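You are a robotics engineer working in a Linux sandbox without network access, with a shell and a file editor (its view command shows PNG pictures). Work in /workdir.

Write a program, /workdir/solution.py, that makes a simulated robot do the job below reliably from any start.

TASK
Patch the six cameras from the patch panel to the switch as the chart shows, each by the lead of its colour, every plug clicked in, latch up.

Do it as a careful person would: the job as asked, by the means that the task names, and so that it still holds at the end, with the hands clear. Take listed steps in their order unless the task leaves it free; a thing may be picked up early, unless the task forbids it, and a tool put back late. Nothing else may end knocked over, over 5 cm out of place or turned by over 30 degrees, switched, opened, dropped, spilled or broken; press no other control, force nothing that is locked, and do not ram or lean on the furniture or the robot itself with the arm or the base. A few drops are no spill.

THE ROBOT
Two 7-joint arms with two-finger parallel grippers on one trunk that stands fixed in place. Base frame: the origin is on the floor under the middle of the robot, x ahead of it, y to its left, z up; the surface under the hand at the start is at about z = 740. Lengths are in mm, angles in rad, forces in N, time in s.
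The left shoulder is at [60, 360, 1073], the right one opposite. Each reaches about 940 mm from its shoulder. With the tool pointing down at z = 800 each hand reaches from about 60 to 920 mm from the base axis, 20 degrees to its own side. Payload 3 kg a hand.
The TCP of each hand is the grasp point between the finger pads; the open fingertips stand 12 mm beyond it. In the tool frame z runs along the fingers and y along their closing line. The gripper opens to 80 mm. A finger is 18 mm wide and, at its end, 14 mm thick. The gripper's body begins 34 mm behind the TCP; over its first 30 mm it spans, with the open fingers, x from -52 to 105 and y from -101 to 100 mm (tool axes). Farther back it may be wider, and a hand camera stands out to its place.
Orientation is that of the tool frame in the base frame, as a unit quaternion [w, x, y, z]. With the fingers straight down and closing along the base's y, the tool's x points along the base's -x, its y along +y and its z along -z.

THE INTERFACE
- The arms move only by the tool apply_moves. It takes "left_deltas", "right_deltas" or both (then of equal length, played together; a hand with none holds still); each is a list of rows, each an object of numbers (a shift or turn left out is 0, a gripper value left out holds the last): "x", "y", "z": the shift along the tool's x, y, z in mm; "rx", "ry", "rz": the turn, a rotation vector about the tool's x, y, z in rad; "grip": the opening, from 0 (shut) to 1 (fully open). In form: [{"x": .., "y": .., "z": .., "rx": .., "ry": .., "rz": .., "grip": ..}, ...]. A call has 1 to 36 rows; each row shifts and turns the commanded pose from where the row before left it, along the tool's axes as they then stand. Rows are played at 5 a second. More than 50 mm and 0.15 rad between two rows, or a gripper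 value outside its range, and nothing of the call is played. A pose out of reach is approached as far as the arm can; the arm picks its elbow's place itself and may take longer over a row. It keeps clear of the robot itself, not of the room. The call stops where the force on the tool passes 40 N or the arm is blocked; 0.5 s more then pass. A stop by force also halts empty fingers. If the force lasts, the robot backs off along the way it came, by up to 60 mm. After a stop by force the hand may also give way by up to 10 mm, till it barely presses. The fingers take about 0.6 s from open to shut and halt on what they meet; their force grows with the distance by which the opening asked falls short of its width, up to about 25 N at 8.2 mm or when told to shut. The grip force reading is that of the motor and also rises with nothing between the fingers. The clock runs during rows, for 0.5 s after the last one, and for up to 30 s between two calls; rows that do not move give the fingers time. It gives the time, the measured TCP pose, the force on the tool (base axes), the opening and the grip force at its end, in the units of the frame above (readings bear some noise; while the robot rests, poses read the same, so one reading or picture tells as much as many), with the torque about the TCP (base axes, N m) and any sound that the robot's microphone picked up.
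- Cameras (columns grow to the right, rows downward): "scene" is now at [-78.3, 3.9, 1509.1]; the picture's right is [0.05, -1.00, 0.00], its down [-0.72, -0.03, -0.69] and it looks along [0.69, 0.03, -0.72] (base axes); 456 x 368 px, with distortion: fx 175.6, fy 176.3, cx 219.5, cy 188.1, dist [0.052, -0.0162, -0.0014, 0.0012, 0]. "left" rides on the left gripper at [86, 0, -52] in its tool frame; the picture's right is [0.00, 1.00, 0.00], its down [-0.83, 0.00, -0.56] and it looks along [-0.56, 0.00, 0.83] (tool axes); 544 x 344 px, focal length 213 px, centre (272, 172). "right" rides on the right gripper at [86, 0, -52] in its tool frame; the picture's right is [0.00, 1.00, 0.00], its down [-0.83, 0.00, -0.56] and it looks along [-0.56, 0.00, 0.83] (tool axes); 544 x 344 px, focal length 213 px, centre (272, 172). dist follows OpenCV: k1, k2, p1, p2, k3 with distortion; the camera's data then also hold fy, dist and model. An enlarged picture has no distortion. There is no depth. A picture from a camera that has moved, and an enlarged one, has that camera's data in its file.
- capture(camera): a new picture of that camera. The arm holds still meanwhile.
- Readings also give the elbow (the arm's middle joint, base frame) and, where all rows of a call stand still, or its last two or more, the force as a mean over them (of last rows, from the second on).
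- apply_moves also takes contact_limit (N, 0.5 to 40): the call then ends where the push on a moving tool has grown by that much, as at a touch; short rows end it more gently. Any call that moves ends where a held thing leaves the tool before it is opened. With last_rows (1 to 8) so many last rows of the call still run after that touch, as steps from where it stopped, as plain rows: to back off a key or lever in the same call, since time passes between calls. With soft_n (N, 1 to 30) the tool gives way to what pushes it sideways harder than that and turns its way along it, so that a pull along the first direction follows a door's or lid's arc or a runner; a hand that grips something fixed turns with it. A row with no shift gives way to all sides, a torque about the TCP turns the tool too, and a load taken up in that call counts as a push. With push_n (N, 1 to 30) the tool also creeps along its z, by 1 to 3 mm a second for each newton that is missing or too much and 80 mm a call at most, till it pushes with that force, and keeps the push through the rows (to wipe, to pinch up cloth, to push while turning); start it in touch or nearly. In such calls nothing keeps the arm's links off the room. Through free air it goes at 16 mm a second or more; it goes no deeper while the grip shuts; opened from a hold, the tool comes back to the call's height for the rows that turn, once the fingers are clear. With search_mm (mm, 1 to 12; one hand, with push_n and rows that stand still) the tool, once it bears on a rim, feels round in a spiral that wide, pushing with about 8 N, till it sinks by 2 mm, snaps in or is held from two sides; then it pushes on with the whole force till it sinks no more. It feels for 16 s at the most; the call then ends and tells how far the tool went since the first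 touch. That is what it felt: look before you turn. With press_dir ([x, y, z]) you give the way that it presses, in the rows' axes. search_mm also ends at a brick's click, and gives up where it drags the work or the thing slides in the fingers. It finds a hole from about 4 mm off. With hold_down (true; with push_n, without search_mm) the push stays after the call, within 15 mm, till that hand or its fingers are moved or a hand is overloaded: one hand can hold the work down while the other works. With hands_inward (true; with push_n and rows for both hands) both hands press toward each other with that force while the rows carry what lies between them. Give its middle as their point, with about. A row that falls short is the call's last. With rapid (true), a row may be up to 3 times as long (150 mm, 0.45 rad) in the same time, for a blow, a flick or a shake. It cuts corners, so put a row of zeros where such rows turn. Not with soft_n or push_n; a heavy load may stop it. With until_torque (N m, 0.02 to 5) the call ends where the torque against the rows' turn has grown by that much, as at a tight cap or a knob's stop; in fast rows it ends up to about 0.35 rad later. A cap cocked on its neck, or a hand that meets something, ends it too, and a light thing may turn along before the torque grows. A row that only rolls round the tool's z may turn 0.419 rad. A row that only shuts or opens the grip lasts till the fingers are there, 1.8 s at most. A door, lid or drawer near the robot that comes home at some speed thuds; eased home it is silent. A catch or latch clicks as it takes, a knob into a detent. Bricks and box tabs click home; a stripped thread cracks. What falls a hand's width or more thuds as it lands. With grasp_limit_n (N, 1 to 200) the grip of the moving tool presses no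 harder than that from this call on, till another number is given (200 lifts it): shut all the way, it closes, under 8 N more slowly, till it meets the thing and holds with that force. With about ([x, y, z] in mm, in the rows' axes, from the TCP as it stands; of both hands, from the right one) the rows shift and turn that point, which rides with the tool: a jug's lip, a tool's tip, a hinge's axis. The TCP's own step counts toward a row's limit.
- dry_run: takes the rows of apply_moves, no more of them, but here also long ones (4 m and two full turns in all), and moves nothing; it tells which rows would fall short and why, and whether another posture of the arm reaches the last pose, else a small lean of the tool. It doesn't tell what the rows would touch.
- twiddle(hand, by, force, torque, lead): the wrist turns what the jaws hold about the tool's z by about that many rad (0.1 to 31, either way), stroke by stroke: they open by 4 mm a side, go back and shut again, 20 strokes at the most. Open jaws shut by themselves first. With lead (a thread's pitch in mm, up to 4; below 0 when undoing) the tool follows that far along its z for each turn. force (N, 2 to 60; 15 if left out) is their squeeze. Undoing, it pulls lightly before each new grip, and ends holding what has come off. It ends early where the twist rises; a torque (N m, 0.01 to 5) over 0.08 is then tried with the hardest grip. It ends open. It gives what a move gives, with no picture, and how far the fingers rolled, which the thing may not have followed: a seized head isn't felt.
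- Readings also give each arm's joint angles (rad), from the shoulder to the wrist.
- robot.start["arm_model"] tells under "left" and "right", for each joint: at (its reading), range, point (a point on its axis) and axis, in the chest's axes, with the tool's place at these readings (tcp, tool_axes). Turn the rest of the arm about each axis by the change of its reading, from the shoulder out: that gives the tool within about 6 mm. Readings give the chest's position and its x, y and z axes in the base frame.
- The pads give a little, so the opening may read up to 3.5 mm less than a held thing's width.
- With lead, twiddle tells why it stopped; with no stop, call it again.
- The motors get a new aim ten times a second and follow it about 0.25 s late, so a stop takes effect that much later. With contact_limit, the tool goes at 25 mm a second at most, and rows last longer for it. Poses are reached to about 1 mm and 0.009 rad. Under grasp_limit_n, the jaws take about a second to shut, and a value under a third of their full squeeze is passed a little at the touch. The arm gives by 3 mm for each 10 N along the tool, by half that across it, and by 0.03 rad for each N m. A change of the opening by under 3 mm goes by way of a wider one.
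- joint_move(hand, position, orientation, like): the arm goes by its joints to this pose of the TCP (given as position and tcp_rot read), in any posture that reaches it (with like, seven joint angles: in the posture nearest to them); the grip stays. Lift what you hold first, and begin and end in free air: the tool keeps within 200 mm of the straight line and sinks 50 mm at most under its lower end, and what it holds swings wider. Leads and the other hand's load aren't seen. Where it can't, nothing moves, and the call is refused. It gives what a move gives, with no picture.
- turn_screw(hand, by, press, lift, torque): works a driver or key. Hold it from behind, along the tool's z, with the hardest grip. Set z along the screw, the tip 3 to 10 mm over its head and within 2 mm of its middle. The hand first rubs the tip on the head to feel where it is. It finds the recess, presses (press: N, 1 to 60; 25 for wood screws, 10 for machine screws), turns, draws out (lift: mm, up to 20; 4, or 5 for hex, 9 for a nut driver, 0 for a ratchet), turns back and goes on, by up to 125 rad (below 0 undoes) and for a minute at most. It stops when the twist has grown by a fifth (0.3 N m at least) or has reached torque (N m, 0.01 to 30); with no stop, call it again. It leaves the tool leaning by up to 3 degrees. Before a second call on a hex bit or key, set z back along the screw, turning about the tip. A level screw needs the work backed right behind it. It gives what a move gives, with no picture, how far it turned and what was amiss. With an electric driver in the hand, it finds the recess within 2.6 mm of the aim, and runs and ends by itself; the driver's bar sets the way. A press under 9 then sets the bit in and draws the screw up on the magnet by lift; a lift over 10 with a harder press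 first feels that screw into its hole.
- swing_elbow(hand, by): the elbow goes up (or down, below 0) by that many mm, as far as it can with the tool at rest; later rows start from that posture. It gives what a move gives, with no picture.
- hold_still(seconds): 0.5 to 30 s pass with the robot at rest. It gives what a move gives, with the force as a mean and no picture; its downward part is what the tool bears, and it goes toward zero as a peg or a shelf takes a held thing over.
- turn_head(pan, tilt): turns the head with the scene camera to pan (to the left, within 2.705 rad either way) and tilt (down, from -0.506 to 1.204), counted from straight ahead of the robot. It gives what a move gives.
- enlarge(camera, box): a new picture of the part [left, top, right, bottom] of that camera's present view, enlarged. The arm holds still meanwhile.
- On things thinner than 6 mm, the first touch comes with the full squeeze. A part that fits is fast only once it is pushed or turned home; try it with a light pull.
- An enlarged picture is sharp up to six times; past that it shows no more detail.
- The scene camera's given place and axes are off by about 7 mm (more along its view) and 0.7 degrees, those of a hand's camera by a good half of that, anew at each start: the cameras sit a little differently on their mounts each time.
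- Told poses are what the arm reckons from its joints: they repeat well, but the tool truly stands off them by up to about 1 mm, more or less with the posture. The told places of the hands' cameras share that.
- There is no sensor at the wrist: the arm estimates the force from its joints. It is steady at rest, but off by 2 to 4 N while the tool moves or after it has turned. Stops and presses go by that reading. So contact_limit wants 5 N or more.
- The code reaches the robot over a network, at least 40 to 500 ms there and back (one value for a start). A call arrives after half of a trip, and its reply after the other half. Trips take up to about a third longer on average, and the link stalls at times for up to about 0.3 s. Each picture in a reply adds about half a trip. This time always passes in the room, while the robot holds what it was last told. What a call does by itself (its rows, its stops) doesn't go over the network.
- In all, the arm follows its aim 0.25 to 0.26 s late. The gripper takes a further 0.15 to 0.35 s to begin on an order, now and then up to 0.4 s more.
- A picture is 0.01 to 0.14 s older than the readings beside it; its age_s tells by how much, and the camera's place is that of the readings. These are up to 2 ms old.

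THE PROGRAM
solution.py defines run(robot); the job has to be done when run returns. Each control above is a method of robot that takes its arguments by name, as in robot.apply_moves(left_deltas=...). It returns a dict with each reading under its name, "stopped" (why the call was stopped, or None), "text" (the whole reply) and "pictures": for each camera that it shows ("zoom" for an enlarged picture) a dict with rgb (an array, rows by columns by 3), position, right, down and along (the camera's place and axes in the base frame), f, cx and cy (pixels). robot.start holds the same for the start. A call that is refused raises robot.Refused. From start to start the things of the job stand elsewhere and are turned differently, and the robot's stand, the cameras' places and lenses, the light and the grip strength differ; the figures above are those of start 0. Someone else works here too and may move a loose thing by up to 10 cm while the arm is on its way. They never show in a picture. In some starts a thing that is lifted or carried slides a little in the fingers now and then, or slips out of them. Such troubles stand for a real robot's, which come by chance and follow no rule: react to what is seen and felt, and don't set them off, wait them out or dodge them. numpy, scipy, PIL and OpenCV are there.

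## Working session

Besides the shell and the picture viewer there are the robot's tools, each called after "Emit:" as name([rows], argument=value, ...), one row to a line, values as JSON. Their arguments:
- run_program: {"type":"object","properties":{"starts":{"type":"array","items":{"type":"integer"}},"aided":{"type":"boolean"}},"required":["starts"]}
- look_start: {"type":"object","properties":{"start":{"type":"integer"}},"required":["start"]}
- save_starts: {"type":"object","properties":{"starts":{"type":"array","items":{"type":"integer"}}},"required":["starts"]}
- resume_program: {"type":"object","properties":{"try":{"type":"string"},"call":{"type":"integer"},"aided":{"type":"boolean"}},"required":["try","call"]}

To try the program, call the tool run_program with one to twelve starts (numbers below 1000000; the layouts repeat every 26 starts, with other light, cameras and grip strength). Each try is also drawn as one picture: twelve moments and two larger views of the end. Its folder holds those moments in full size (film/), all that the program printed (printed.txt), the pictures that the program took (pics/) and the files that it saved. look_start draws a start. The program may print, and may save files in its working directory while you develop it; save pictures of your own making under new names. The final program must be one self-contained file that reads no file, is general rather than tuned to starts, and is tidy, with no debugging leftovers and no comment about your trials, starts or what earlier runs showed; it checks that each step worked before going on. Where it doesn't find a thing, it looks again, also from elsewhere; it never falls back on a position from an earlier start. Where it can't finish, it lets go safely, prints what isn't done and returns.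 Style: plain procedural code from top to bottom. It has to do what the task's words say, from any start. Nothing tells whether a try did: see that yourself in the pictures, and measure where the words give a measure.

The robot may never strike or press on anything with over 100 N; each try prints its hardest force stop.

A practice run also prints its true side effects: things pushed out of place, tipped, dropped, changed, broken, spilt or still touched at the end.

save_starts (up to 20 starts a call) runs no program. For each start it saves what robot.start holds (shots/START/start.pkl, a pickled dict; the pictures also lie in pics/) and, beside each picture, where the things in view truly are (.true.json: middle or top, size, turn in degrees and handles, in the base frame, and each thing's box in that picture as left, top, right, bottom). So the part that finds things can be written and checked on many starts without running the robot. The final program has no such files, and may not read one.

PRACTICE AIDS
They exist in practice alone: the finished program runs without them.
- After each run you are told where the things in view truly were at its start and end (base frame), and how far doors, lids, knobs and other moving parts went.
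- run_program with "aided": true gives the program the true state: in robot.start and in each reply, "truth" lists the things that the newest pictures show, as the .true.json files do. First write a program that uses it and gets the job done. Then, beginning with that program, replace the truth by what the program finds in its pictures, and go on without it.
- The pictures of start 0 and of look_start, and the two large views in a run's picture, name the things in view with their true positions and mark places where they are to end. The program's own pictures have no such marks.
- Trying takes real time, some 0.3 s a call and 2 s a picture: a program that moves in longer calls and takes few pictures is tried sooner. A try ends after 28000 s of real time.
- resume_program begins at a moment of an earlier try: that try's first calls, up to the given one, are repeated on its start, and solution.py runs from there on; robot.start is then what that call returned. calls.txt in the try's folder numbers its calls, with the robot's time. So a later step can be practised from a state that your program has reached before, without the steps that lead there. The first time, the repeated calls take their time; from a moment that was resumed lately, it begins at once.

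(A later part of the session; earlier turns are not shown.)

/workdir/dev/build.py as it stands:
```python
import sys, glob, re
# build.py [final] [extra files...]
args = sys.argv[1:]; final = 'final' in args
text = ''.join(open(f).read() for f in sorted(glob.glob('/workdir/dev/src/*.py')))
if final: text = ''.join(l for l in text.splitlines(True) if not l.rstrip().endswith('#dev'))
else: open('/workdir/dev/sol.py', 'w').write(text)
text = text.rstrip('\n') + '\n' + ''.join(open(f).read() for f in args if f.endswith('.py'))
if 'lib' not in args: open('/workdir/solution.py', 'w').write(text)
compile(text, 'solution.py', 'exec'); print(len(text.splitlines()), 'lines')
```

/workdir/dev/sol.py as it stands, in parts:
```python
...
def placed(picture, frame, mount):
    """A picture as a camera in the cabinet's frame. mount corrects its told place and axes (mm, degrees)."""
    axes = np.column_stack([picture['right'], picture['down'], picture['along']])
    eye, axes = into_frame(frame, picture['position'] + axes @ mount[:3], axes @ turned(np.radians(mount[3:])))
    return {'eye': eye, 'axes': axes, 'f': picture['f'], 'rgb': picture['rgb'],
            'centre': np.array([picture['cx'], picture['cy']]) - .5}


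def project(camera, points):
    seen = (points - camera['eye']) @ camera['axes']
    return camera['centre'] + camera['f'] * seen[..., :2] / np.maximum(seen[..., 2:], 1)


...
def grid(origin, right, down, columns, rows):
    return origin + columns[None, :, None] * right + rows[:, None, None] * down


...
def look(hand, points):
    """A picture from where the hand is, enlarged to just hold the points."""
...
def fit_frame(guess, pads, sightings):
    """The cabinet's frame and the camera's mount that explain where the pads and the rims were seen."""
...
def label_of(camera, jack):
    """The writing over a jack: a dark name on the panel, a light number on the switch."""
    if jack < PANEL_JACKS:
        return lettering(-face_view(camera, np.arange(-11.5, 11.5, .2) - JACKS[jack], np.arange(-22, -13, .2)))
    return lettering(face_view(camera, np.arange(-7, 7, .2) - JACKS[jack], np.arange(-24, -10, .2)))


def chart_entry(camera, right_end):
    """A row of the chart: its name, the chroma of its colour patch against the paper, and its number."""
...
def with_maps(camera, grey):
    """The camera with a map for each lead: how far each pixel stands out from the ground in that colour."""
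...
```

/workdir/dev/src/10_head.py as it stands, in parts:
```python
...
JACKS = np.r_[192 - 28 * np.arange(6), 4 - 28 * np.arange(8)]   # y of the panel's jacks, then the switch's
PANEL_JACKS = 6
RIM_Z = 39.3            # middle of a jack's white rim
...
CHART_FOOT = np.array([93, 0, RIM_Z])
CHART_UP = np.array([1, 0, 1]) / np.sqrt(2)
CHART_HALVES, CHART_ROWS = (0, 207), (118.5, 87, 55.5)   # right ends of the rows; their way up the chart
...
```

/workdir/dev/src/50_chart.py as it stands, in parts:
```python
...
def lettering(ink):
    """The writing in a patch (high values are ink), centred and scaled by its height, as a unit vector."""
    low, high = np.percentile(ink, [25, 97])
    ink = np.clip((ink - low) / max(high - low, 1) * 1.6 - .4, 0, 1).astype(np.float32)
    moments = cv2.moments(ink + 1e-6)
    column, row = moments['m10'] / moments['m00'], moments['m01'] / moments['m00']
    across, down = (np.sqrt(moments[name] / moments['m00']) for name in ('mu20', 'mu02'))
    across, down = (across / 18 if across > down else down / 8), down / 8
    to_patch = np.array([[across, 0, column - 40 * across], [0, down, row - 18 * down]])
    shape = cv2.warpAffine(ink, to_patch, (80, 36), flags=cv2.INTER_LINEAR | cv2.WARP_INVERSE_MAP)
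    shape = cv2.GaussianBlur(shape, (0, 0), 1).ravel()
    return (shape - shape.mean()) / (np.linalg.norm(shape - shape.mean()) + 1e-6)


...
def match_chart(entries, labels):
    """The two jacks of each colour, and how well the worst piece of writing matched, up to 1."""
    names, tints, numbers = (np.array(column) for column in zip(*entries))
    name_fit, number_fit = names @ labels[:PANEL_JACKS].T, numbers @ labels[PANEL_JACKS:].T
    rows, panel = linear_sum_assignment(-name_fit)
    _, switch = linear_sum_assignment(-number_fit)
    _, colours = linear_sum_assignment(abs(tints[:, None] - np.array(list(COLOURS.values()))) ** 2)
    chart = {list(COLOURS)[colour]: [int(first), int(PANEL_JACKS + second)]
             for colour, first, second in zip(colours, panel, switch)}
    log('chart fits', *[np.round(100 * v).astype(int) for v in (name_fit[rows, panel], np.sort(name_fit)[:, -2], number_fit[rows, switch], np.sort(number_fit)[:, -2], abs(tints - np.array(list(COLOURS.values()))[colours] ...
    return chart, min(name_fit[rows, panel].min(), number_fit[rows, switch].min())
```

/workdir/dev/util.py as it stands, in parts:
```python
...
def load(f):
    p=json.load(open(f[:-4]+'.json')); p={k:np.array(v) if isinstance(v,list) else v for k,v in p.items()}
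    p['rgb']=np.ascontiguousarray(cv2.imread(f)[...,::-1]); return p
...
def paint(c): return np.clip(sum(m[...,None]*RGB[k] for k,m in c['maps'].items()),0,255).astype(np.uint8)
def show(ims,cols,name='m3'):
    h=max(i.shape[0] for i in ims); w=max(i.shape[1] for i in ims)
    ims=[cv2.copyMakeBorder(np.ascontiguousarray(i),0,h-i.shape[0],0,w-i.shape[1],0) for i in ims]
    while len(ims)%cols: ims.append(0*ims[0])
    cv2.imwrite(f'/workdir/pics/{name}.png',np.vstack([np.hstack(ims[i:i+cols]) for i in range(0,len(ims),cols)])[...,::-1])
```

```bash
cd /workdir/dev; cat src/60_leads.py src/65_setup.py src/70_looking.py e3.py util.py
```

```text
# ---------------------------------------------------------------- seeing the leads

def with_maps(camera, grey):
    """The camera with a map for each lead: how far each pixel stands out from the ground in that colour."""
    rgb = cv2.GaussianBlur(camera['rgb'], (0, 0), .6)
    ground = cv2.medianBlur(rgb, min(2 * int(25 * camera['f'] / camera['eye'][2]) + 1, 151))
    tint, ground_tint = chroma(rgb) - grey, chroma(ground) - grey
    ways = np.array([colour - ground_tint + 1e-3 for colour in (*COLOURS.values(), TABLE_TINT)])
    shares = (tint - ground_tint) / ways
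    nearest = abs((shares - np.clip(shares.real, .4, 1.2)) * ways).argmin(0)
    maps = {colour: (2 * shares[i].real - .5) * (nearest == i) for i, colour in enumerate(COLOURS)}
    lighter = (rgb.sum(2) + 24.) / (ground.sum(2) + 24.) - 1
    maps['white'] = np.minimum(lighter / (.22 + 2.5 * abs(ground_tint)) - .2, 2 - abs(tint) / .12)
    return dict(camera, maps={colour: np.clip(part, 0, 1).astype(np.float32) for colour, part in maps.items()})


def plug_axes(plug):
    """A plug is [x, y, z, heading, rise, roll] of its boot's middle; its x points to the tip, its z to the latch."""
    return Rotation.from_euler('ZYX', plug[3:] * [1, -1, 1], degrees=True).as_matrix()


def drawn(camera, plug):
    """Where the plug would show in the picture: 1 on its coloured parts, 2 on its latch."""
    canvas, axes = np.zeros(camera['rgb'].shape[:2], np.uint8), plug_axes(plug)
    for label, corners in PLUG_PARTS:
        outline = cv2.convexHull(np.int32(16 * project(camera, plug[:3] + corners @ axes.T)))
        cv2.fillConvexPoly(canvas, outline, label, cv2.LINE_8, 4)
    return canvas


def ground_at(places):
    """The height of the mat or the table under each place."""
    return np.where((places[..., 0] > MAT_FRONT) & (abs(places[..., 1]) < MAT_SIDE), 0, -MAT_THICKNESS)


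def search_plugs(camera, colour):
    """What may be loose plugs of that colour, the likeliest first, as (likeness, plug)."""
    places = grid(0 * X, -Y, -X, np.arange(-400, 400, 1.5), np.arange(0, 530, 1.5))
    own, white = (sample(camera, camera['maps'][name], places) for name in (colour, 'white'))
    above = {'eye': 1500 * Z, 'axes': np.column_stack([-Y, -X, -Z]), 'f': 1000, 'centre': np.array([26, 26]),
             'rgb': np.zeros((53, 53))}
    headings, scores = np.arange(0, 360, 10), []
    for heading in headings:
        parts = drawn(above, np.array([0, 0, 0, heading, 0, 0.]))
        offsets = grid(0 * X, -Y, -X, *[1.5 * np.arange(-26, 27)] * 2)
        along, across = offsets @ ahead(heading), abs(offsets @ ahead(heading + 90))
        flanks, cable, latch = (parts == 1) & (across > 3), (parts == 1) & (along < -15), parts == 2
        beside = (across > np.interp(along, [-24, -5], [5, 9])) & (across < 13) & (abs(along) < 32)
        beyond = (along > (30 if colour == 'white' else 16)) & (along < 38) & (across < 6)
        kernel = sum(weight * part / part.sum() for weight, part in
                     ((.6, flanks), (.25, cable), (-.6, beside), (-.35, beyond)))
        scores.append(cv2.filter2D(own, -1, kernel) + cv2.filter2D(white, -1, .15 * latch / latch.sum()))
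    best, found = np.max(scores, 0), []
    while best.max() > .3 and len(found) < 5:
        row, column = np.unravel_index(best.argmax(), best.shape)
        place, heading = places[row, column], headings[np.argmax([score[row, column] for score in scores])]
        lifted = place + (camera['eye'] - place) * (ground_at(place) + 5) / camera['eye'][2]
        found.append((float(best.max()), np.r_[lifted, wrapped(heading), 0, 0]))
        best[np.linalg.norm(places - place - np.clip((places - place) @ ahead(heading), -25, 25)[..., None]
                            * ahead(heading), axis=2) < 11] = 0
    return found


def likeness(cameras, colour, plug):
    """How well the pictures show a plug there: about 1 if they do, below 0 if they do not."""
    total = 0
    for camera in cameras:
        parts = drawn(camera, plug)
        for label, name in ((1, colour), (2, 'white')):
            shown = camera['maps'][name][parts == label]
            total += (1.6 * shown.sum() - .6 * shown.size) / camera['plug_area']
    return total / len(cameras)


def around(camera, plug):
    """The part of a camera's maps that lies round a plug, at about two pixels a millimetre."""
    scale = 2.2 * ((plug[:3] - camera['eye']) @ camera['axes'][:, 2]) / camera['f']
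    shift = 110 - scale * project(camera, plug[:3])
    maps = {name: cv2.GaussianBlur(cv2.warpAffine(part, np.c_[scale * np.eye(2), shift], (220, 220)), (0, 0), 1.2)
            for name, part in camera['maps'].items()}
    near = dict(camera, maps=maps, rgb=maps['white'], f=scale * camera['f'], centre=scale * camera['centre'] + shift)
    return dict(near, plug_area=np.count_nonzero(drawn(near, plug)) + 1)


def climb(score, values, steps):
    """Improve the values by ever smaller steps, which are the rows of steps and the sums of two of them."""
    moves = [sign * step for step in steps for sign in (1, -1)]
    pairs = [first + second for first, second in itertools.combinations(moves, 2) if np.any(first + second)]
    best = score(values)
    for size in (1, .5, .25, .12):
        for _ in range(12):
            before = best
            for choices in (moves, pairs):
                for step in choices if best == before else ():
                    trial = score(values + size * step)
                    if trial > best:
                        best, values = trial, values + size * step
            if best == before:
                break
    return best, values


def fit_plug(cameras, colour, plug):
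    """The pose near plug that two or more pictures show best, and its likeness."""
    near = [around(camera, plug) for camera in cameras]
    to_eye = np.mean([camera['eye'] for camera in cameras], 0) - plug[:3]
    steps = np.diag([2., 2, 0, 6, 8, 24])
    steps[2, :3] = 3 * to_eye / to_eye[2]

    def score(pose):
        sunk = max(0, ground_at(pose) + 4 - pose[2])
        return likeness(near, colour, pose) - .01 * sunk - (pose[4] / 150) ** 2

    _, plug = climb(score, plug, steps[:4])
    plug = max((np.r_[plug[:5], roll] for roll in range(-180, 180, 20)), key=score)
    fit, plug = climb(score, plug, steps)
    return np.r_[plug[:5], wrapped(plug[5])], fit


def shown_at(cameras, colour, places):
    """How plainly all cameras show that colour at a two-dimensional array of places."""
    return np.min([sample(camera, camera['maps'][colour], places) for camera in cameras], 0)


def trace_cable(cameras, colour, start):
    """Follow a cable away from its plug while the pictures show it. Points are [x, y, z, heading to the plug]."""
    soft = [cv2.GaussianBlur(camera['maps'][colour], (0, 0), 1.3 * camera['f'] / camera['eye'][2]) for camera in cameras]
    bends, climbs = np.array(list(itertools.product((-18, -9, -3, 0, 3, 9, 18), (-1.5, 0, 1.5)))).T
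    paths, sums, support = np.array([[start]]), np.zeros(1), np.ones((1, 1))
    for _ in range(16):
        headings = paths[:, -1, 3:] + bends
        places = paths[:, -1:, :3] - 6 * ahead(headings) + climbs[:, None] * Z
        places[..., 2] = np.maximum(places[..., 2], ground_at(places) + 2.5)
        shown = np.mean([sample(camera, image, places) for camera, image in zip(cameras, soft)], 0)
        totals = sums[:, None] + shown - (bends / 35) ** 2 - .02 * abs(climbs) - .001 * places[..., 2]
        kept = np.unravel_index(np.argsort(-totals, axis=None)[:300], totals.shape)
        paths = np.concatenate([paths[kept[0]], np.c_[places[kept], headings[kept]][:, None]], 1)
        sums, support = totals[kept], np.c_[support[kept[0]], shown[kept]]
    last = np.flatnonzero(support[0] > .6 * np.median(support[0, 1:6]) + .05)[-1]
    return paths[0, :last + 1]


def crowding(cameras, place, heading, opening):
    """The share of the two fingers' footprints that leads cover, when they come down beside a place."""
    sides = np.arange(opening / 2 - 1, opening / 2 + 16)
    footprints = grid(place * [1, 1, 0], ahead(heading), ahead(heading + 90), np.arange(-11., 12), np.r_[-sides, sides])
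    heights = np.arange(ground_at(place) + 3, 45, 3)
    column = np.vstack([footprints + height * Z for height in heights])
    shown = np.max([shown_at(cameras, colour, column) for colour in COLOURS], 0)
    return np.mean(shown.reshape(len(heights), -1).max(0) > .5)


# ---------------------------------------------------------------- getting to know the place

def park(hand, aside=400):
    """Put a hand high up on its own side."""
    pose, goal = pose_of(hand), np.array([-230, aside * SIDE[hand], 250, 0, 0])
    if np.abs(pose - goal).max() > 10:
        move(hand, (np.r_[pose[:2], max(pose[2], 125), pose[3:]], 25), (goal, 45))


def find_cabinet():
    """Set both hands' frames roughly on the cabinet. False if it does not show from anywhere."""
    park('right', 340)
    for pose in ([-200, -20, 200, 0, 30], [-150, -20, 160, -10, 30], [-150, 80, 160, 0, 30], [-260, 0, 180, 0, 35]):
        move('left', (pose, 45), opening=80, rest=2)
        fit, frame = search_cabinet(picture_of('left', [72, 20, 472, 273]), state['frame']['left'][2])
        log('cabinet', round(float(fit), 2), frame)  #dev
        if fit > .42:
            state['frame'] = {hand: frame for hand in SIDE}
            return True
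    return False


def calibrate(hand):
    """Fit a hand's frame and camera mount to its pads and the jacks; give the labels of its own jacks, or None."""
    side, guess = SIDE[hand], state['frame'][hand]
    own = np.arange(PANEL_JACKS) if hand == 'left' else np.arange(PANEL_JACKS, len(JACKS))
    park(OTHER[hand])
    move(hand, ([-130, 90 * side, 230, 0, 35], 45), opening=80, rest=2)
    picture, (place, axes) = picture_of(hand, [112, 142, 432, 344]), told(hand)
    corners = np.array([[.7, -width_of(hand) / 2, 16], [.7, width_of(hand) / 2, 16]])
    pads, sightings = (picture, place + corners @ axes.T, find_pads(picture)), []
    for x, y, z, yaw, pitch in ([-55, 100, 150, 0, 5], [-65, 140, 115, -40, 20], [-65, 60, 115, 30, 20],
                                [-35, 105, 100, 0, 35]):
        move(hand, ([x, y * side, z, yaw * side, pitch], 30), rest=2)
        picture = picture_of(hand, [72, 20, 472, 273])
        state['frame'][hand], state['mount'][hand] = fit_frame(guess, pads, sightings)
        sightings.append((picture, *find_rims(placed(picture, state['frame'][hand], state['mount'][hand]), 10)))
    state['frame'][hand], state['mount'][hand] = frame, mount = fit_frame(guess, pads, sightings)
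    log('calibrated', hand, [len(s[1]) for s in sightings], frame.round(2).tolist(), mount.round(2).tolist()); keep('cal_' + hand, (guess, pads, sightings))  #dev
    if sum(len(places) for _, places, _ in sightings) < 16:
        state['frame'][hand] = guess
        return None
    high, low = (placed(sightings[i][0], frame, mount) for i in (0, -1))
    mat = sample(high, high['rgb'], grid(0 * X, -X, side * Y, np.arange(40, 130), np.arange(0, 220)))
    state['grey'][hand] = chroma(np.median(mat, (0, 1)))
    return [label_of(low, jack) for jack in own]


def read_chart(hand, labels):
    """The two jacks of each colour, or None if the chart cannot be read."""
    park(OTHER[hand])
    for pose in ([-110, -20, 215, 0, 35], [-60, -40, 200, 0, 40], [-160, 0, 240, 0, 35]):
        move(hand, (pose, 30), rest=2)
        entries = []
        for shift in CHART_HALVES:
            camera = look(hand, grid(CHART_FOOT, -Y, CHART_UP, np.array([-200, -8]) + shift, np.array([40, 135])))
            entries += [chart_entry(camera, CHART_FOOT - shift * Y + way * CHART_UP) for way in CHART_ROWS]
        chart, fit = match_chart(entries, np.array(labels))
        if fit > .8:
            return chart
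    return None


# ---------------------------------------------------------------- looking for plugs

def travel(hand, pose, **options):
    """Go to a pose in the air, over the cabinet and the leads, with the other hand out of the way."""
    park(OTHER[hand])
    start = pose_of(hand)
    rise = [(np.r_[start[:2], CLEAR_Z, start[3:]], 25)] if start[2] < CLEAR_Z - 5 else []
    return move(hand, *rise, (pose, 45), **options)


def survey(hand, viewpoint):
    """A wide picture of the leads on and near a hand's side of the table."""
    y, pitch = viewpoint
    travel(hand, [-250, y * SIDE[hand], 300, -90 * SIDE[hand], pitch], rest=2)
    camera = placed(picture_of(hand, [100, 0, 444, 217]), state['frame'][hand], state['mount'][hand])
    keep('survey', (camera, state['grey'][hand], state['frame'][hand], state['truth']))  #dev
    return with_maps(camera, state['grey'][hand])


def stereo(hand, place, yaw):
    """Two close pictures of a place, taken side by side."""
    cameras = []
    for aside in (-35, 35):
        travel(hand, np.r_[(place + aside * ahead(yaw + 90))[:2], 125, yaw, 0], rest=2)
        corners = grid(place, ahead(yaw), ahead(yaw + 90), np.array([-70, 70]), np.array([-60, 60]))
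        cameras.append(with_maps(look(hand, corners), state['grey'][hand]))
    return cameras


def inspect(hand, colour, guess, yaw):
    """Look closely at what seemed a plug. Gives its pose, or None, and the two cameras."""
    cameras = stereo(hand, guess[:3] - 15 * ahead(guess[3]), yaw)
    keep('inspect_' + colour, ([{k: v for k, v in c.items() if k != 'maps'} for c in cameras], state['grey'][hand], state['frame'][hand], state['truth'], guess))  #dev
    seen = [plug for _, plug in search_plugs(cameras[1], colour) if np.linalg.norm(plug[:2] - guess[:2]) < 25]
    plug, fit = max((fit_plug(cameras, colour, start) for start in [guess] + seen[:1]), key=lambda found: found[1])
    log('  inspected', colour, plug, 'fit %.2f' % fit, 'guess', guess, true_plug(hand, colour, plug))  #dev
    return plug, cameras

def run(robot):
    state.update(robot=robot, reading=robot.start, grey={}, mount={}, frame={h: np.array([760., 0, 748, 0]) for h in SIDE})
    state['aim'] = {h: told(h) for h in SIDE}
    find_cabinet()
    labels = calibrate('left') + calibrate('right')
    log(read_chart('right', labels))
    for hand, cols in (('right', ['teal', 'red']), ('left', ['white', 'purple'])):
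        c = survey(hand, (0, -22))
        for col in cols:
            found = search_plugs(c, col); log(col, *['%.2f %s' % (a, p[[0, 1, 3]].astype(int)) for a, p in found])
            for k in (0, 1): inspect(hand, col, found[k][1], (-90 + 180 * k) * SIDE[hand])
    park('left')
    for stops in ([[-15, 0, 46, 0, 10]], [[-200, 0, 100, 0, 10], [-15, 300, 46, 0, 10], [-200, 0, 100, 0, 10]], [[-200, 0, 100, -130, 0]], [[-230, 330, 250, 0, 0]]):
        r = robot.dry_run(right_deltas=rows_through('right', [(p, 150) for p in stops], 30)[0]); log(r)
import sol; from sol import *
sol.log=print
K=json.load(open('/workdir/dev/kits.json'))
def kit(s): k=K[str(s%26)]; return np.array([k[0]+2.3,k[1]-.2,748,k[2]])
def load(f):
    p=json.load(open(f[:-4]+'.json')); p={k:np.array(v) if isinstance(v,list) else v for k,v in p.items()}
    p['rgb']=np.ascontiguousarray(cv2.imread(f)[...,::-1]); return p
RGB=dict(orange=(255,140,0),red=(255,0,0),pink=(255,130,200),purple=(140,0,255),teal=(0,220,200),white=(255,255,255))
def paint(c): return np.clip(sum(m[...,None]*RGB[k] for k,m in c['maps'].items()),0,255).astype(np.uint8)
def show(ims,cols,name='m3'):
    h=max(i.shape[0] for i in ims); w=max(i.shape[1] for i in ims)
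    ims=[cv2.copyMakeBorder(np.ascontiguousarray(i),0,h-i.shape[0],0,w-i.shape[1],0) for i in ims]
    while len(ims)%cols: ims.append(0*ims[0])
    cv2.imwrite(f'/workdir/pics/{name}.png',np.vstack([np.hstack(ims[i:i+cols]) for i in range(0,len(ims),cols)])[...,::-1])
```

```bash
cd /workdir; ls runs; ls runs/013_start5 runs/013_start5/pics; grep -v '^    ' runs/013_start5/log.txt | cut -c1-250; cat dev/t5.py | head -50; cat dev/mont.py
```

```text
002_start1
004_start0
005_start0
006_start0
006_start10
006_start4
007_start0
008_start0
009_start0
010_start0
010_start26
011_start0
011_start104
011_start130
011_start26
011_start52
011_start78
012_start0
012_start104
012_start130
012_start26
012_start52
012_start78
013_start1
013_start13
013_start5
013_start9
runs/013_start5:
calls.txt
film
film.png
k001_cal_left.pkl
k002_cal_right.pkl
k003_survey.pkl
k004_inspect_teal.pkl
k005_inspect_teal.pkl
k006_inspect_red.pkl
k007_inspect_red.pkl
k008_survey.pkl
k009_inspect_white.pkl
k010_inspect_white.pkl
k011_inspect_purple.pkl
k012_inspect_purple.pkl
log.txt
pics
printed.txt
solution.py

runs/013_start5/pics:
000_left.json
000_left.png
000_right.json
000_right.png
000_scene.json
000_scene.png
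003_zoom.json
003_zoom.png
007_zoom.json
007_zoom.png
009_zoom.json
009_zoom.png
012_zoom.json
012_zoom.png
014_zoom.json
014_zoom.png
017_zoom.json
017_zoom.png
021_zoom.json
021_zoom.png
023_zoom.json
023_zoom.png
025_zoom.json
025_zoom.png
028_zoom.json
028_zoom.png
030_zoom.json
030_zoom.png
032_zoom.json
032_zoom.png
033_zoom.json
033_zoom.png
036_zoom.json
036_zoom.png
038_zoom.json
038_zoom.png
040_zoom.json
040_zoom.png
043_zoom.json
043_zoom.png
045_zoom.json
045_zoom.png
048_zoom.json
048_zoom.png
050_zoom.json
050_zoom.png
053_zoom.json
053_zoom.png
055_zoom.json
055_zoom.png
059_zoom.json
059_zoom.png
062_zoom.json
062_zoom.png
064_zoom.json
064_zoom.png
067_zoom.json
067_zoom.png
069_zoom.json
069_zoom.png
072_zoom.json
072_zoom.png
074_zoom.json
074_zoom.png
077_zoom.json
077_zoom.png
079_zoom.json
079_zoom.png
cabinet 0.76 [792.3  65.  748.   -2. ]
calibrated left [9, 9, 8, 7] [797.11, 63.4, 748.6, -2.49] [-0.05, 1.44, 3.4, -0.17, -0.19, -0.11]
   kept k001_cal_left
calibrated right [9, 9, 8, 8] [795.63, 64.13, 748.1, -2.55] [2.41, 3.94, 3.18, 0.29, 0.27, -0.05]
   kept k002_cal_right
chart fits [88 88 90 98 84 86] [74 70 83 63 69 86] [ 99  99 100  99  99  99] [87 90 84 96 90 86] [10  3 15  3  5 27]
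{'orange': [0, 7], 'purple': [1, 9], 'red': [5, 6], 'white': [3, 11], 'pink': [4, 8], 'teal': [2, 12]}
   kept k003_survey
teal 0.61 [-195  -51   90] 0.60 [-238  -53   90] 0.43 [-191  -87  -80] 0.41 [-232  -87  -80] 0.39 [-238 -233  -90]
   kept k004_inspect_teal
  inspected teal [-195.6  -52.6    4.2   90.     0.     0. ] fit 0.69 guess [-195.8  -51.5    5.    90.     0.     0. ] 
   kept k005_inspect_teal
  inspected teal [-239.4  -54.7    5.    90.    -2.     0. ] fit 0.65 guess [-238.7  -53.     5.    90.     0.     0. ] 
red 0.61 [-55 -53  80] 0.57 [-96 -53  80] 0.42 [-101 -233  -90] 0.41 [-102  -88 -100] 0.41 [-52 -85 -80]
   kept k006_inspect_red
  inspected red [-55.4 -53.4   4.6  90.    1.9   0. ] fit 0.65 guess [-55.1 -53.    5.   80.    0.    0. ] TRUE err [ 1.8  0.  -0.1] dyaw 0.4 tilt 0 h 10
   kept k007_inspect_red
  inspected red [-99.4 -54.9   4.6  90.7  -2.    2.9] fit 0.64 guess [-96.6 -53.    5.   80.    0.    0. ] TRUE err [ 0.2  2.  -0.4] dyaw 1.2 tilt 0 h 10
   kept k008_survey
white 0.50 [-123   58  -90] 0.44 [-166   58  -90] 0.37 [-126  226   90] 0.31 [-120   99   80]
   kept k009_inspect_white
  inspected white [-126.6   55.6    4.6  -90.7    0.    -6. ] fit 0.38 guess [-123.2   58.     5.   -90.     0.     0. ] TRUE err [ 0.  -0.2  0.2] dyaw -0.2 tilt 0 h 10
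   kept k010_inspect_white
  inspected white [-168.4   56.6    5.4  -92.9    0.   -97.1] fit 0.14 guess [-166.1   58.     5.   -90.     0.     0. ] TRUE err [-0.8 -0.   1. ] dyaw -2.4 tilt 0 h 10
purple 0.54 [-194   56  -90] 0.54 [-235   56  -90] 0.42 [-241   90  100] 0.41 [-200   90  100] 0.37 [-189   95   80]
   kept k011_inspect_purple
  inspected purple [-195.9   55.7    4.6  -90.     0.     0. ] fit 0.67 guess [-194.2   56.5    5.   -90.     0.     0. ] TRUE err [-0.2  0.7  0.2] dyaw 0.5 tilt 0 h 10
   kept k012_inspect_purple
  inspected purple [-236.9   56.8    4.2  -90.    -6.     0. ] fit 0.41 guess [-235.7   56.5    5.   -90.     0.     0. ] TRUE err [-1.1  1.7 -0.5] dyaw 0.5 tilt 0 h 10
{'stopped': None, 'text': 'right hand would fall short: row 4 (row 4: the arm is stretched; short by 7.0 mm and 0.0 rad; no clear posture reaches the last pose from here; it does with the tool turned by [0.349, -0.384, 0.07] rad about the base axes)'
{'stopped': None, 'text': 'right hand would fall short: row 5, 6, 7, 8 (row 5: the arm is stretched; short by 90.0 mm and 0.0 rad; another posture of the arm reaches the last pose)', 'right hand would fall short': 'row 5, 6, 7, 8 (row 5: the arm is s
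{'stopped': None, 'text': 'right hand would fall short: row 5 (row 5: joint 7 at its end (1 is at the shoulder); short by 42.0 mm and 0.227 rad; another posture of the arm reaches the last pose)', 'right hand would fall short': 'row 5 (row 5: joint 7
{'stopped': None, 'text': 'right hand would fall short: row 4, 5 (row 4: the arm is stretched; short by 11.0 mm and 0.0 rad; no clear posture reaches the last pose from here)', 'right hand would fall short': 'row 4, 5 (row 4: the arm is stretched; sh
import sol; from sol import *
sol.log=print
K=json.load(open('kits.json')); ims=[]
np.set_printoptions(precision=2)
for s in (0,4,10):
    labels=[None]*14
    for h in ('left','right'):
        L=lambda n: pickle.load(open(f'/workdir/runs/006_start{s}/{h}_{n}.pkl','rb'))
        k=K[str(s)]; true=np.array([k[0],k[1],748,k[2]])
        t=time.time(); far=L('farz')['pictures']['zoom']; sc,frame=search_cabinet(far,748); print(s,h,'%.2f'%sc,frame-true,'%.1fs'%(time.time()-t))
        guess=frame.copy(); guess[2]=748
        z=L('g100'); p,R=z['pose']; pic=z['pictures']['zoom']
        pads=(pic,np.array([p+R@[.7,sg*z['width']/2,16] for sg in (-1,1)]),find_pads(pic))
        mount=np.zeros(6); S=[]
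        for n in ['farz','c5','c2','c3','c4']:
            pic=L(n)['pictures']['zoom']; S.append((pic,*find_rims(placed(pic,frame,mount),8)))
            t=time.time(); frame,mount=fit_frame(guess,pads,S); print('   ',n,len(S[-1][1]),frame-true,mount,'%.1fs'%(time.time()-t))
        cam=placed(L('c5')['pictures']['zoom'],frame,mount)
        for j in (range(6) if h=='left' else range(6,14)): labels[j]=label_of(cam,j)
        ims.append(cv2.cvtColor(face_view(cam,np.arange(-120,120,.2)-SIDE[h]*100,np.arange(-26,-8,.2)).astype(np.uint8),cv2.COLOR_GRAY2RGB))
    print(match_chart(chart_entries(placed(far,frame,mount)),np.array(labels)))
c=state['cells']; ims+=[np.hstack(c[i:i+3])[:,:1200] for i in range(0,18,3)]
cv2.imwrite('../pics/m3.png',np.vstack(ims)[...,::-1])
import sys, cv2, numpy as np
# usage: mont.py out cols scale files...
out, cols, sc = sys.argv[1], int(sys.argv[2]), float(sys.argv[3])
ims=[]
for f in sys.argv[4:]:
    im=cv2.imread(f)
    if 'scene' not in f and 'film' not in f and 'dbg' not in f: im=im[::-1,::-1]
    im=cv2.resize(np.ascontiguousarray(im),None,fx=sc,fy=sc,interpolation=cv2.INTER_CUBIC if sc>=1 else cv2.INTER_AREA)
    cv2.putText(im,f.split('/')[-1][:-4],(3,12),0,0.45,(0,255,255),1)
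    ims.append(im)
h=max(i.shape[0] for i in ims); w=max(i.shape[1] for i in ims)
ims=[cv2.copyMakeBorder(i,0,h-i.shape[0],0,w-i.shape[1],0) for i in ims]
while len(ims)%cols: ims.append(np.zeros_like(ims[0]))
cv2.imwrite(out,np.vstack([np.hstack(ims[i:i+cols]) for i in range(0,len(ims),cols)]))
```

View /workdir/start0/pics/000_scene.png

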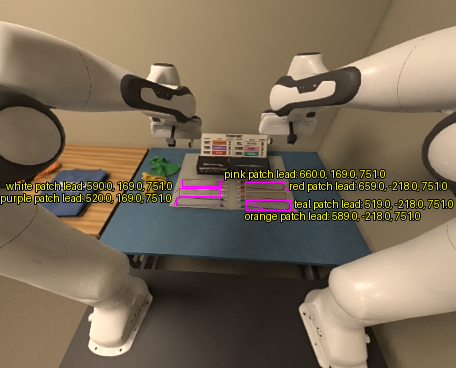

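```bash
cd /workdir; python3 dev/mont.py pics/m.png 2 1.3 runs/013_start5/pics/0{14,30,32,33}_zoom.png runs/013_start9/pics/0{32,33}_zoom.png; grep -h -A1 'chart fits' runs/013_start*/log.txt
```

```text
chart fits [95 94 96 98 90 89] [70 74 89 63 72 89] [100 100 100 100  99 100] [88 90 83 97 90 85] [ 7  3 13  3  4 28]
{'orange': [0, 7], 'purple': [1, 9], 'red': [2, 6], 'white': [3, 11], 'pink': [4, 8], 'teal': [5, 12]}
--
chart fits [93 92 95 97 87 91] [72 72 90 63 70 91] [ 99  99 100  99  99  99] [86 90 83 96 89 86] [ 9  3 16  3  4 31]
{'orange': [0, 7], 'purple': [1, 9], 'red': [2, 6], 'white': [3, 11], 'pink': [4, 8], 'teal': [5, 12]}
--
chart fits [88 88 90 98 84 86] [74 70 83 63 69 86] [ 99  99 100  99  99  99] [87 90 84 96 90 86] [10  3 15  3  5 27]
{'orange': [0, 7], 'purple': [1, 9], 'red': [5, 6], 'white': [3, 11], 'pink': [4, 8], 'teal': [2, 12]}
--
chart fits [96 95 97 97 91 93] [70 69 92 63 70 92] [ 99  99 100  99  99  99] [87 90 84 96 90 86] [10  2 17  2  4 26]
{'orange': [0, 7], 'purple': [1, 9], 'red': [2, 6], 'white': [3, 11], 'pink': [4, 8], 'teal': [5, 12]}[ WARN:0@0.048] global loadsave.cpp:275 findDecoder imread_('runs/013_start9/pics/032_zoom.png'): can't open/read file: check file path/integrity
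Traceback (most recent call last):
  File "/workdir/dev/mont.py", line 7, in <module>
    if 'scene' not in f and 'film' not in f and 'dbg' not in f: im=im[::-1,::-1]
                                                                   ~~^^^^^^^^^^^
TypeError: 'NoneType' object is not subscriptable
```

View /workdir/pics/m.png

```text
The path /workdir/pics/m.png does not exist. Please provide a valid path.
```

```bash
cd /workdir; ls runs/013_start9/pics | grep png | head -20 | tr '\n' ' '; python3 dev/mont.py pics/m.png 2 1.3 runs/013_start5/pics/0{17,30,32,33}_zoom.png
```

```text
000_left.png 000_right.png 000_scene.png 003_zoom.png 007_zoom.png 009_zoom.png 012_zoom.png 014_zoom.png 017_zoom.png 021_zoom.png 023_zoom.png 026_zoom.png 028_zoom.png 031_zoom.png 033_zoom.png 034_zoom.png 037_zoom.png 039_zoom.png 042_zoom.png 045_zoom.png 
```

View /workdir/pics/m.png

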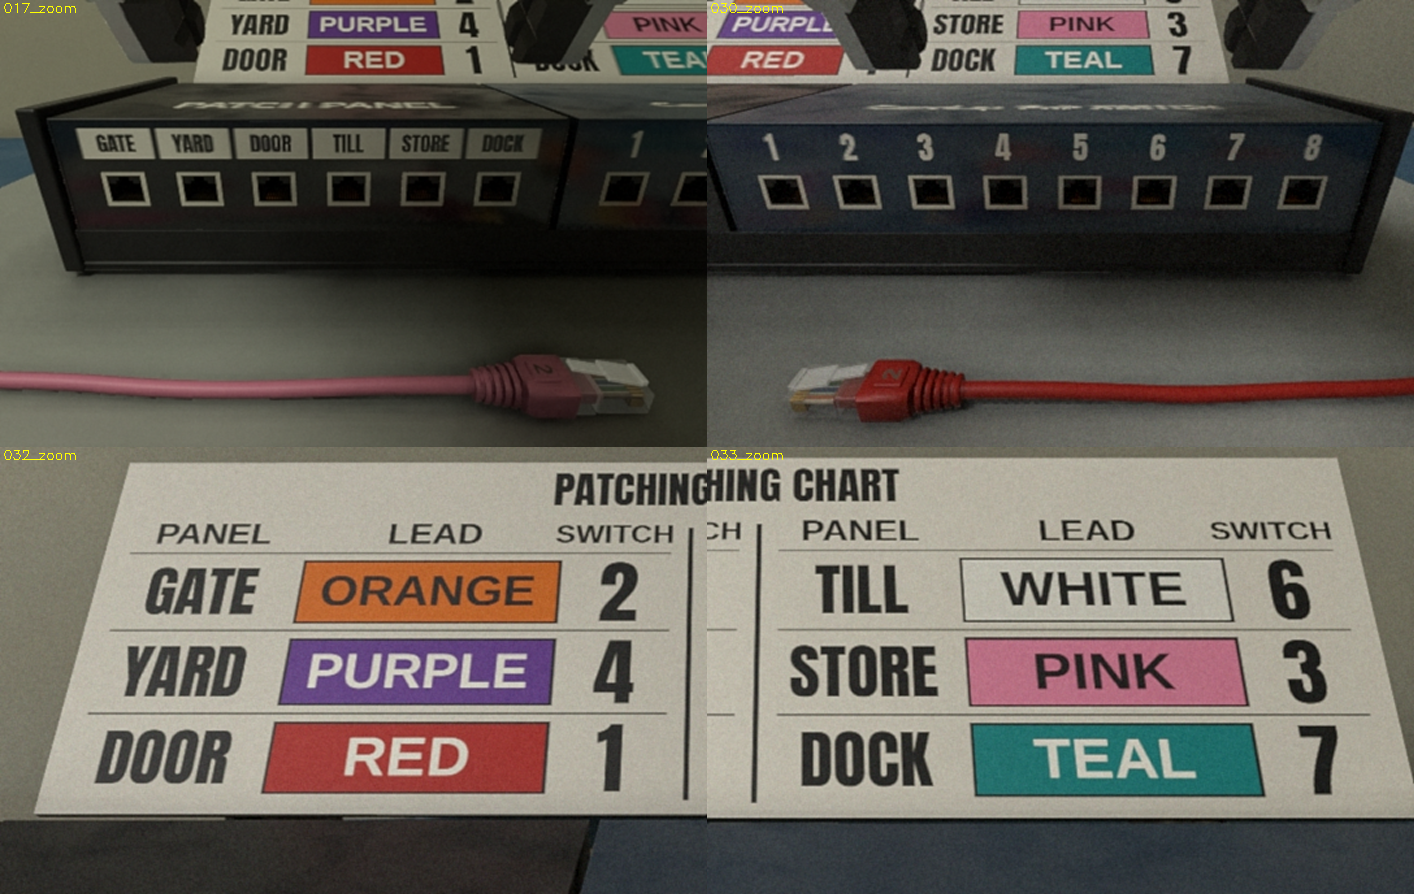

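```bash
cd /workdir/dev; cat > t9.py <<'E'
from util import *
import glob
def lettering(ink):
    low, high = np.percentile(ink, [25, 97])
    ink = np.clip((ink - low) / max(high - low, 1) * 1.6 - .4, 0, 1).astype(np.float32)
    moments = cv2.moments(ink + 1e-6)
    column, row = moments['m10'] / moments['m00'], moments['m01'] / moments['m00']
    across, down = (np.sqrt(moments[name] / moments['m00']) for name in ('mu20', 'mu02'))
    across, down = (across / 18 if across > down else down / 8), down / 8
    to_patch = np.array([[across, 0, column - 40 * across], [0, down, row - 18 * down]])
    shape = cv2.warpAffine(ink, to_patch, (80, 36), flags=cv2.INTER_LINEAR | cv2.WARP_INVERSE_MAP)
    return cv2.GaussianBlur(shape, (0, 0), 1)
sol.lettering=lettering
def alike(a,b):
    best=0
    b=np.pad(b,((3,3),(8,8)))
    for w in range(74,87,2):
        best=max(best,cv2.matchTemplate(b,cv2.resize(a,(w,36)),cv2.TM_CCOEFF_NORMED).max())
    return best
ims=[]
for s in (1,5,9,13):
    d=f'/workdir/runs/013_start{s}/'; labels=[]
    for k,h in ((1,'left'),(2,'right')):
        g,p,S=pickle.load(open(d+f'k00{k}_cal_{h}.pkl','rb')); fr,m=fit_frame(g,p,S)
        c=placed(S[-1][0],fr,m); labels+=[label_of(c,j) for j in (range(6) if k==1 else range(6,14))]
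    fs=sorted(glob.glob(d+'pics/*zoom.png'))[11:13]; E=[]
    for f,sh in zip(fs,CHART_HALVES):
        c=placed(load(f),fr,m); E+=[chart_entry(c,CHART_FOOT-sh*Y+w*CHART_UP) for w in CHART_ROWS]
    print(np.round(100*np.array([[alike(e[0],l) for l in labels[:6]]+[0]+[alike(e[2],l) for l in labels[6:]] for e in E])).astype(int), [(round(abs(e[1]),2),int(np.degrees(np.angle(e[1]))%360)) for e in E])
    for row in (labels[:6],[e[0] for e in E]): ims+=[cv2.cvtColor(cv2.resize((255*l).astype(np.uint8),None,fx=2,fy=2),cv2.COLOR_GRAY2RGB) for l in row]
show(ims,6)
E
python3 t9.py
```

```text
[[ 96  66  79  57  69  77   0  77 100  89  81  81  80  86  85]
 [ 60  96  80  65  72  73   0  81  82  87 100  89  89  70  91]
 [ 72  79  97  62  73  91   0 100  81  84  81  75  70  85  73]
 [ 58  69  64  98  60  66   0  68  81  87  88  93 100  68  97]
 [ 66  76  76  59  97  74   0  81  88 100  85  90  88  81  91]
 [ 72  75  93  65  71  95   0  83  86  83  69  70  68 100  75]] [(np.float32(0.81), 60), (np.float32(0.45), 298), (np.float32(0.7), 29), (np.float32(0.03), 256), (np.float32(0.33), 358), (np.float32(0.88), 213)]
[[ 95  64  75  55  66  77   0  78 100  89  81  82  81  88  85]
 [ 59  95  75  64  70  72   0  82  82  87  99  90  89  72  91]
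 [ 71  78  95  60  73  91   0 100  82  84  80  77  71  85  74]
 [ 57  68  63  98  59  67   0  70  81  87  88  95  99  69  96]
 [ 65  75  69  58  95  73   0  81  89  99  86  90  88  82  91]
 [ 71  73  91  63  72  93   0  82  87  83  69  72  70  99  75]] [(np.float32(0.78), 60), (np.float32(0.44), 297), (np.float32(0.68), 28), (np.float32(0.03), 244), (np.float32(0.32), 357), (np.float32(0.87), 212)]
[[ 96  65  79  56  68  77   0  78  99  89  81  83  82  87  86]
 [ 61  96  78  67  70  72   0  81  83  87 100  89  90  72  91]
 [ 72  79  97  64  73  92   0 100  83  85  81  78  71  86  75]
 [ 56  69  62  97  58  65   0  69  81  87  87  94  99  68  96]
 [ 66  75  73  60  97  73   0  81  89  99  86  90  88  81  91]
 [ 73  75  93  67  70  95   0  83  87  84  69  72  70  99  75]] [(np.float32(0.78), 60), (np.float32(0.43), 298), (np.float32(0.66), 29), (np.float32(0.02), 242), (np.float32(0.32), 358), (np.float32(0.86), 212)]
[[ 95  65  79  58  67  77   0  78  99  89  81  82  82  87  86]
 [ 61  95  79  67  71  72   0  81  83  87  99  89  90  71  91]
 [ 73  79  96  65  73  91   0 100  82  84  80  75  71  85  75]
 [ 57  68  64  97  61  66   0  69  80  87  88  93  99  68  96]
 [ 66  75  73  61  95  72   0  81  88  99  85  89  88  81  91]
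 [ 73  73  92  67  71  94   0  83  87  84  69  70  70  99  76]] [(np.float32(0.79), 59), (np.float32(0.44), 297), (np.float32(0.68), 29), (np.float32(0.03), 237), (np.float32(0.33), 357), (np.float32(0.9), 213)]
```

View /workdir/pics/m3.png

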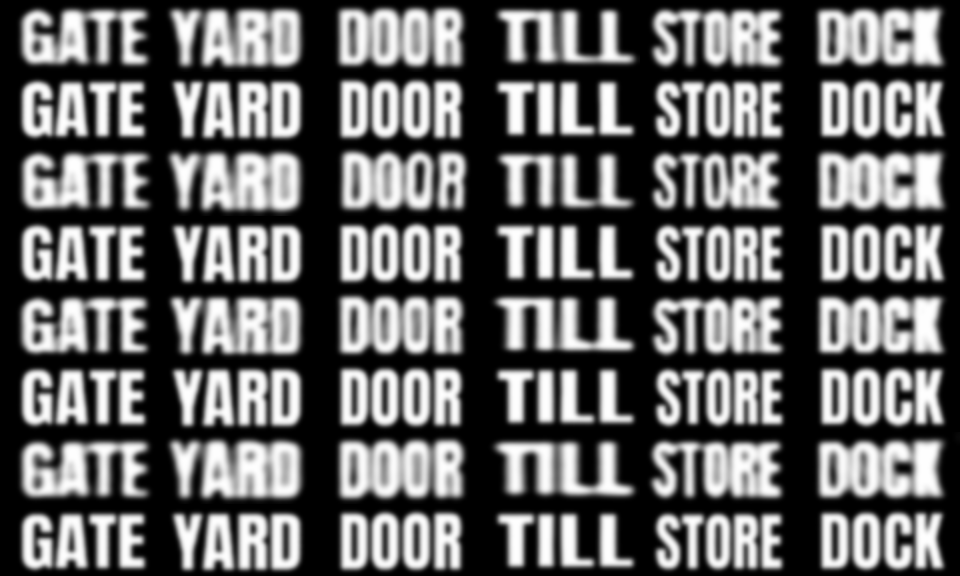

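```bash
cd /workdir/dev; python3 - <<'E'
import re
p='src/50_chart.py'; s=open(p).read()
s=s.replace('''centred and scaled by its height, as a unit vector."""
    low, high''','''centred and brought to one size."""
    ink = cv2.morphologyEx(ink, cv2.MORPH_TOPHAT, np.ones((41, 15)))
    low, high''')
s=s.replace('''    shape = cv2.GaussianBlur(shape, (0, 0), 1).ravel()
    return (shape - shape.mean()) / (np.linalg.norm(shape - shape.mean()) + 1e-6)
''','''    return cv2.GaussianBlur(shape, (0, 0), 1)


def alike(writing, other):
    """How well two pieces of writing agree once they are laid over each other, up to 1."""
    other = np.pad(other, ((3, 3), (8, 8)))
    return max(cv2.matchTemplate(other, cv2.resize(writing, (width, 36)), cv2.TM_CCOEFF_NORMED).max()
               for width in range(74, 87))
''')
s=s.replace('''    name_fit, number_fit = names @ labels[:PANEL_JACKS].T, numbers @ labels[PANEL_JACKS:].T
''','''    name_fit = np.array([[alike(name, label) for label in labels[:PANEL_JACKS]] for name in names])
    number_fit = np.array([[alike(number, label) for label in labels[PANEL_JACKS:]] for number in numbers])
''')
open(p,'w').write(s)
p='src/65_setup.py'; s=open(p).read()
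s=s.replace('''    high, low = (placed(sightings[i][0], frame, mount) for i in (0, -1))
''','''    high = placed(sightings[0][0], frame, mount)
''')
s=s.replace('''    return [label_of(low, jack) for jack in own]
''','''    labels = []
    for jacks in np.split(own, 2):
        camera = look(hand, grid(RIM_Z * Z, Y, Z, JACKS[jacks[[0, -1]]] + [12, -12], np.array([10, 24])))
        labels += [label_of(camera, jack) for jack in jacks]
    return labels
''').replace('np.array(labels))','labels)')
open(p,'w').write(s)
E
python3 build.py lib
cat > t10.py <<'E'
from util import *
import glob
ims=[]
for s in (1,5,9,13):
    for f in sorted(glob.glob(f'/workdir/runs/013_start{s}/k*inspect_white.pkl')):
        cams,grey,fr,truth,guess=pickle.load(open(f,'rb'))
        cams=[with_maps(c,grey) for c in cams]
        c=cams[0]; u,v=project(c,guess[:3]).astype(int); sl=(slice(max(v-100,0),v+100),slice(u-80,u+80))
        ims+=[cv2.resize(i[sl],None,fx=2,fy=2) for i in (c['rgb'],paint(c))]
show(ims,4)
E
python3 t10.py
```

```text
592 lines
```

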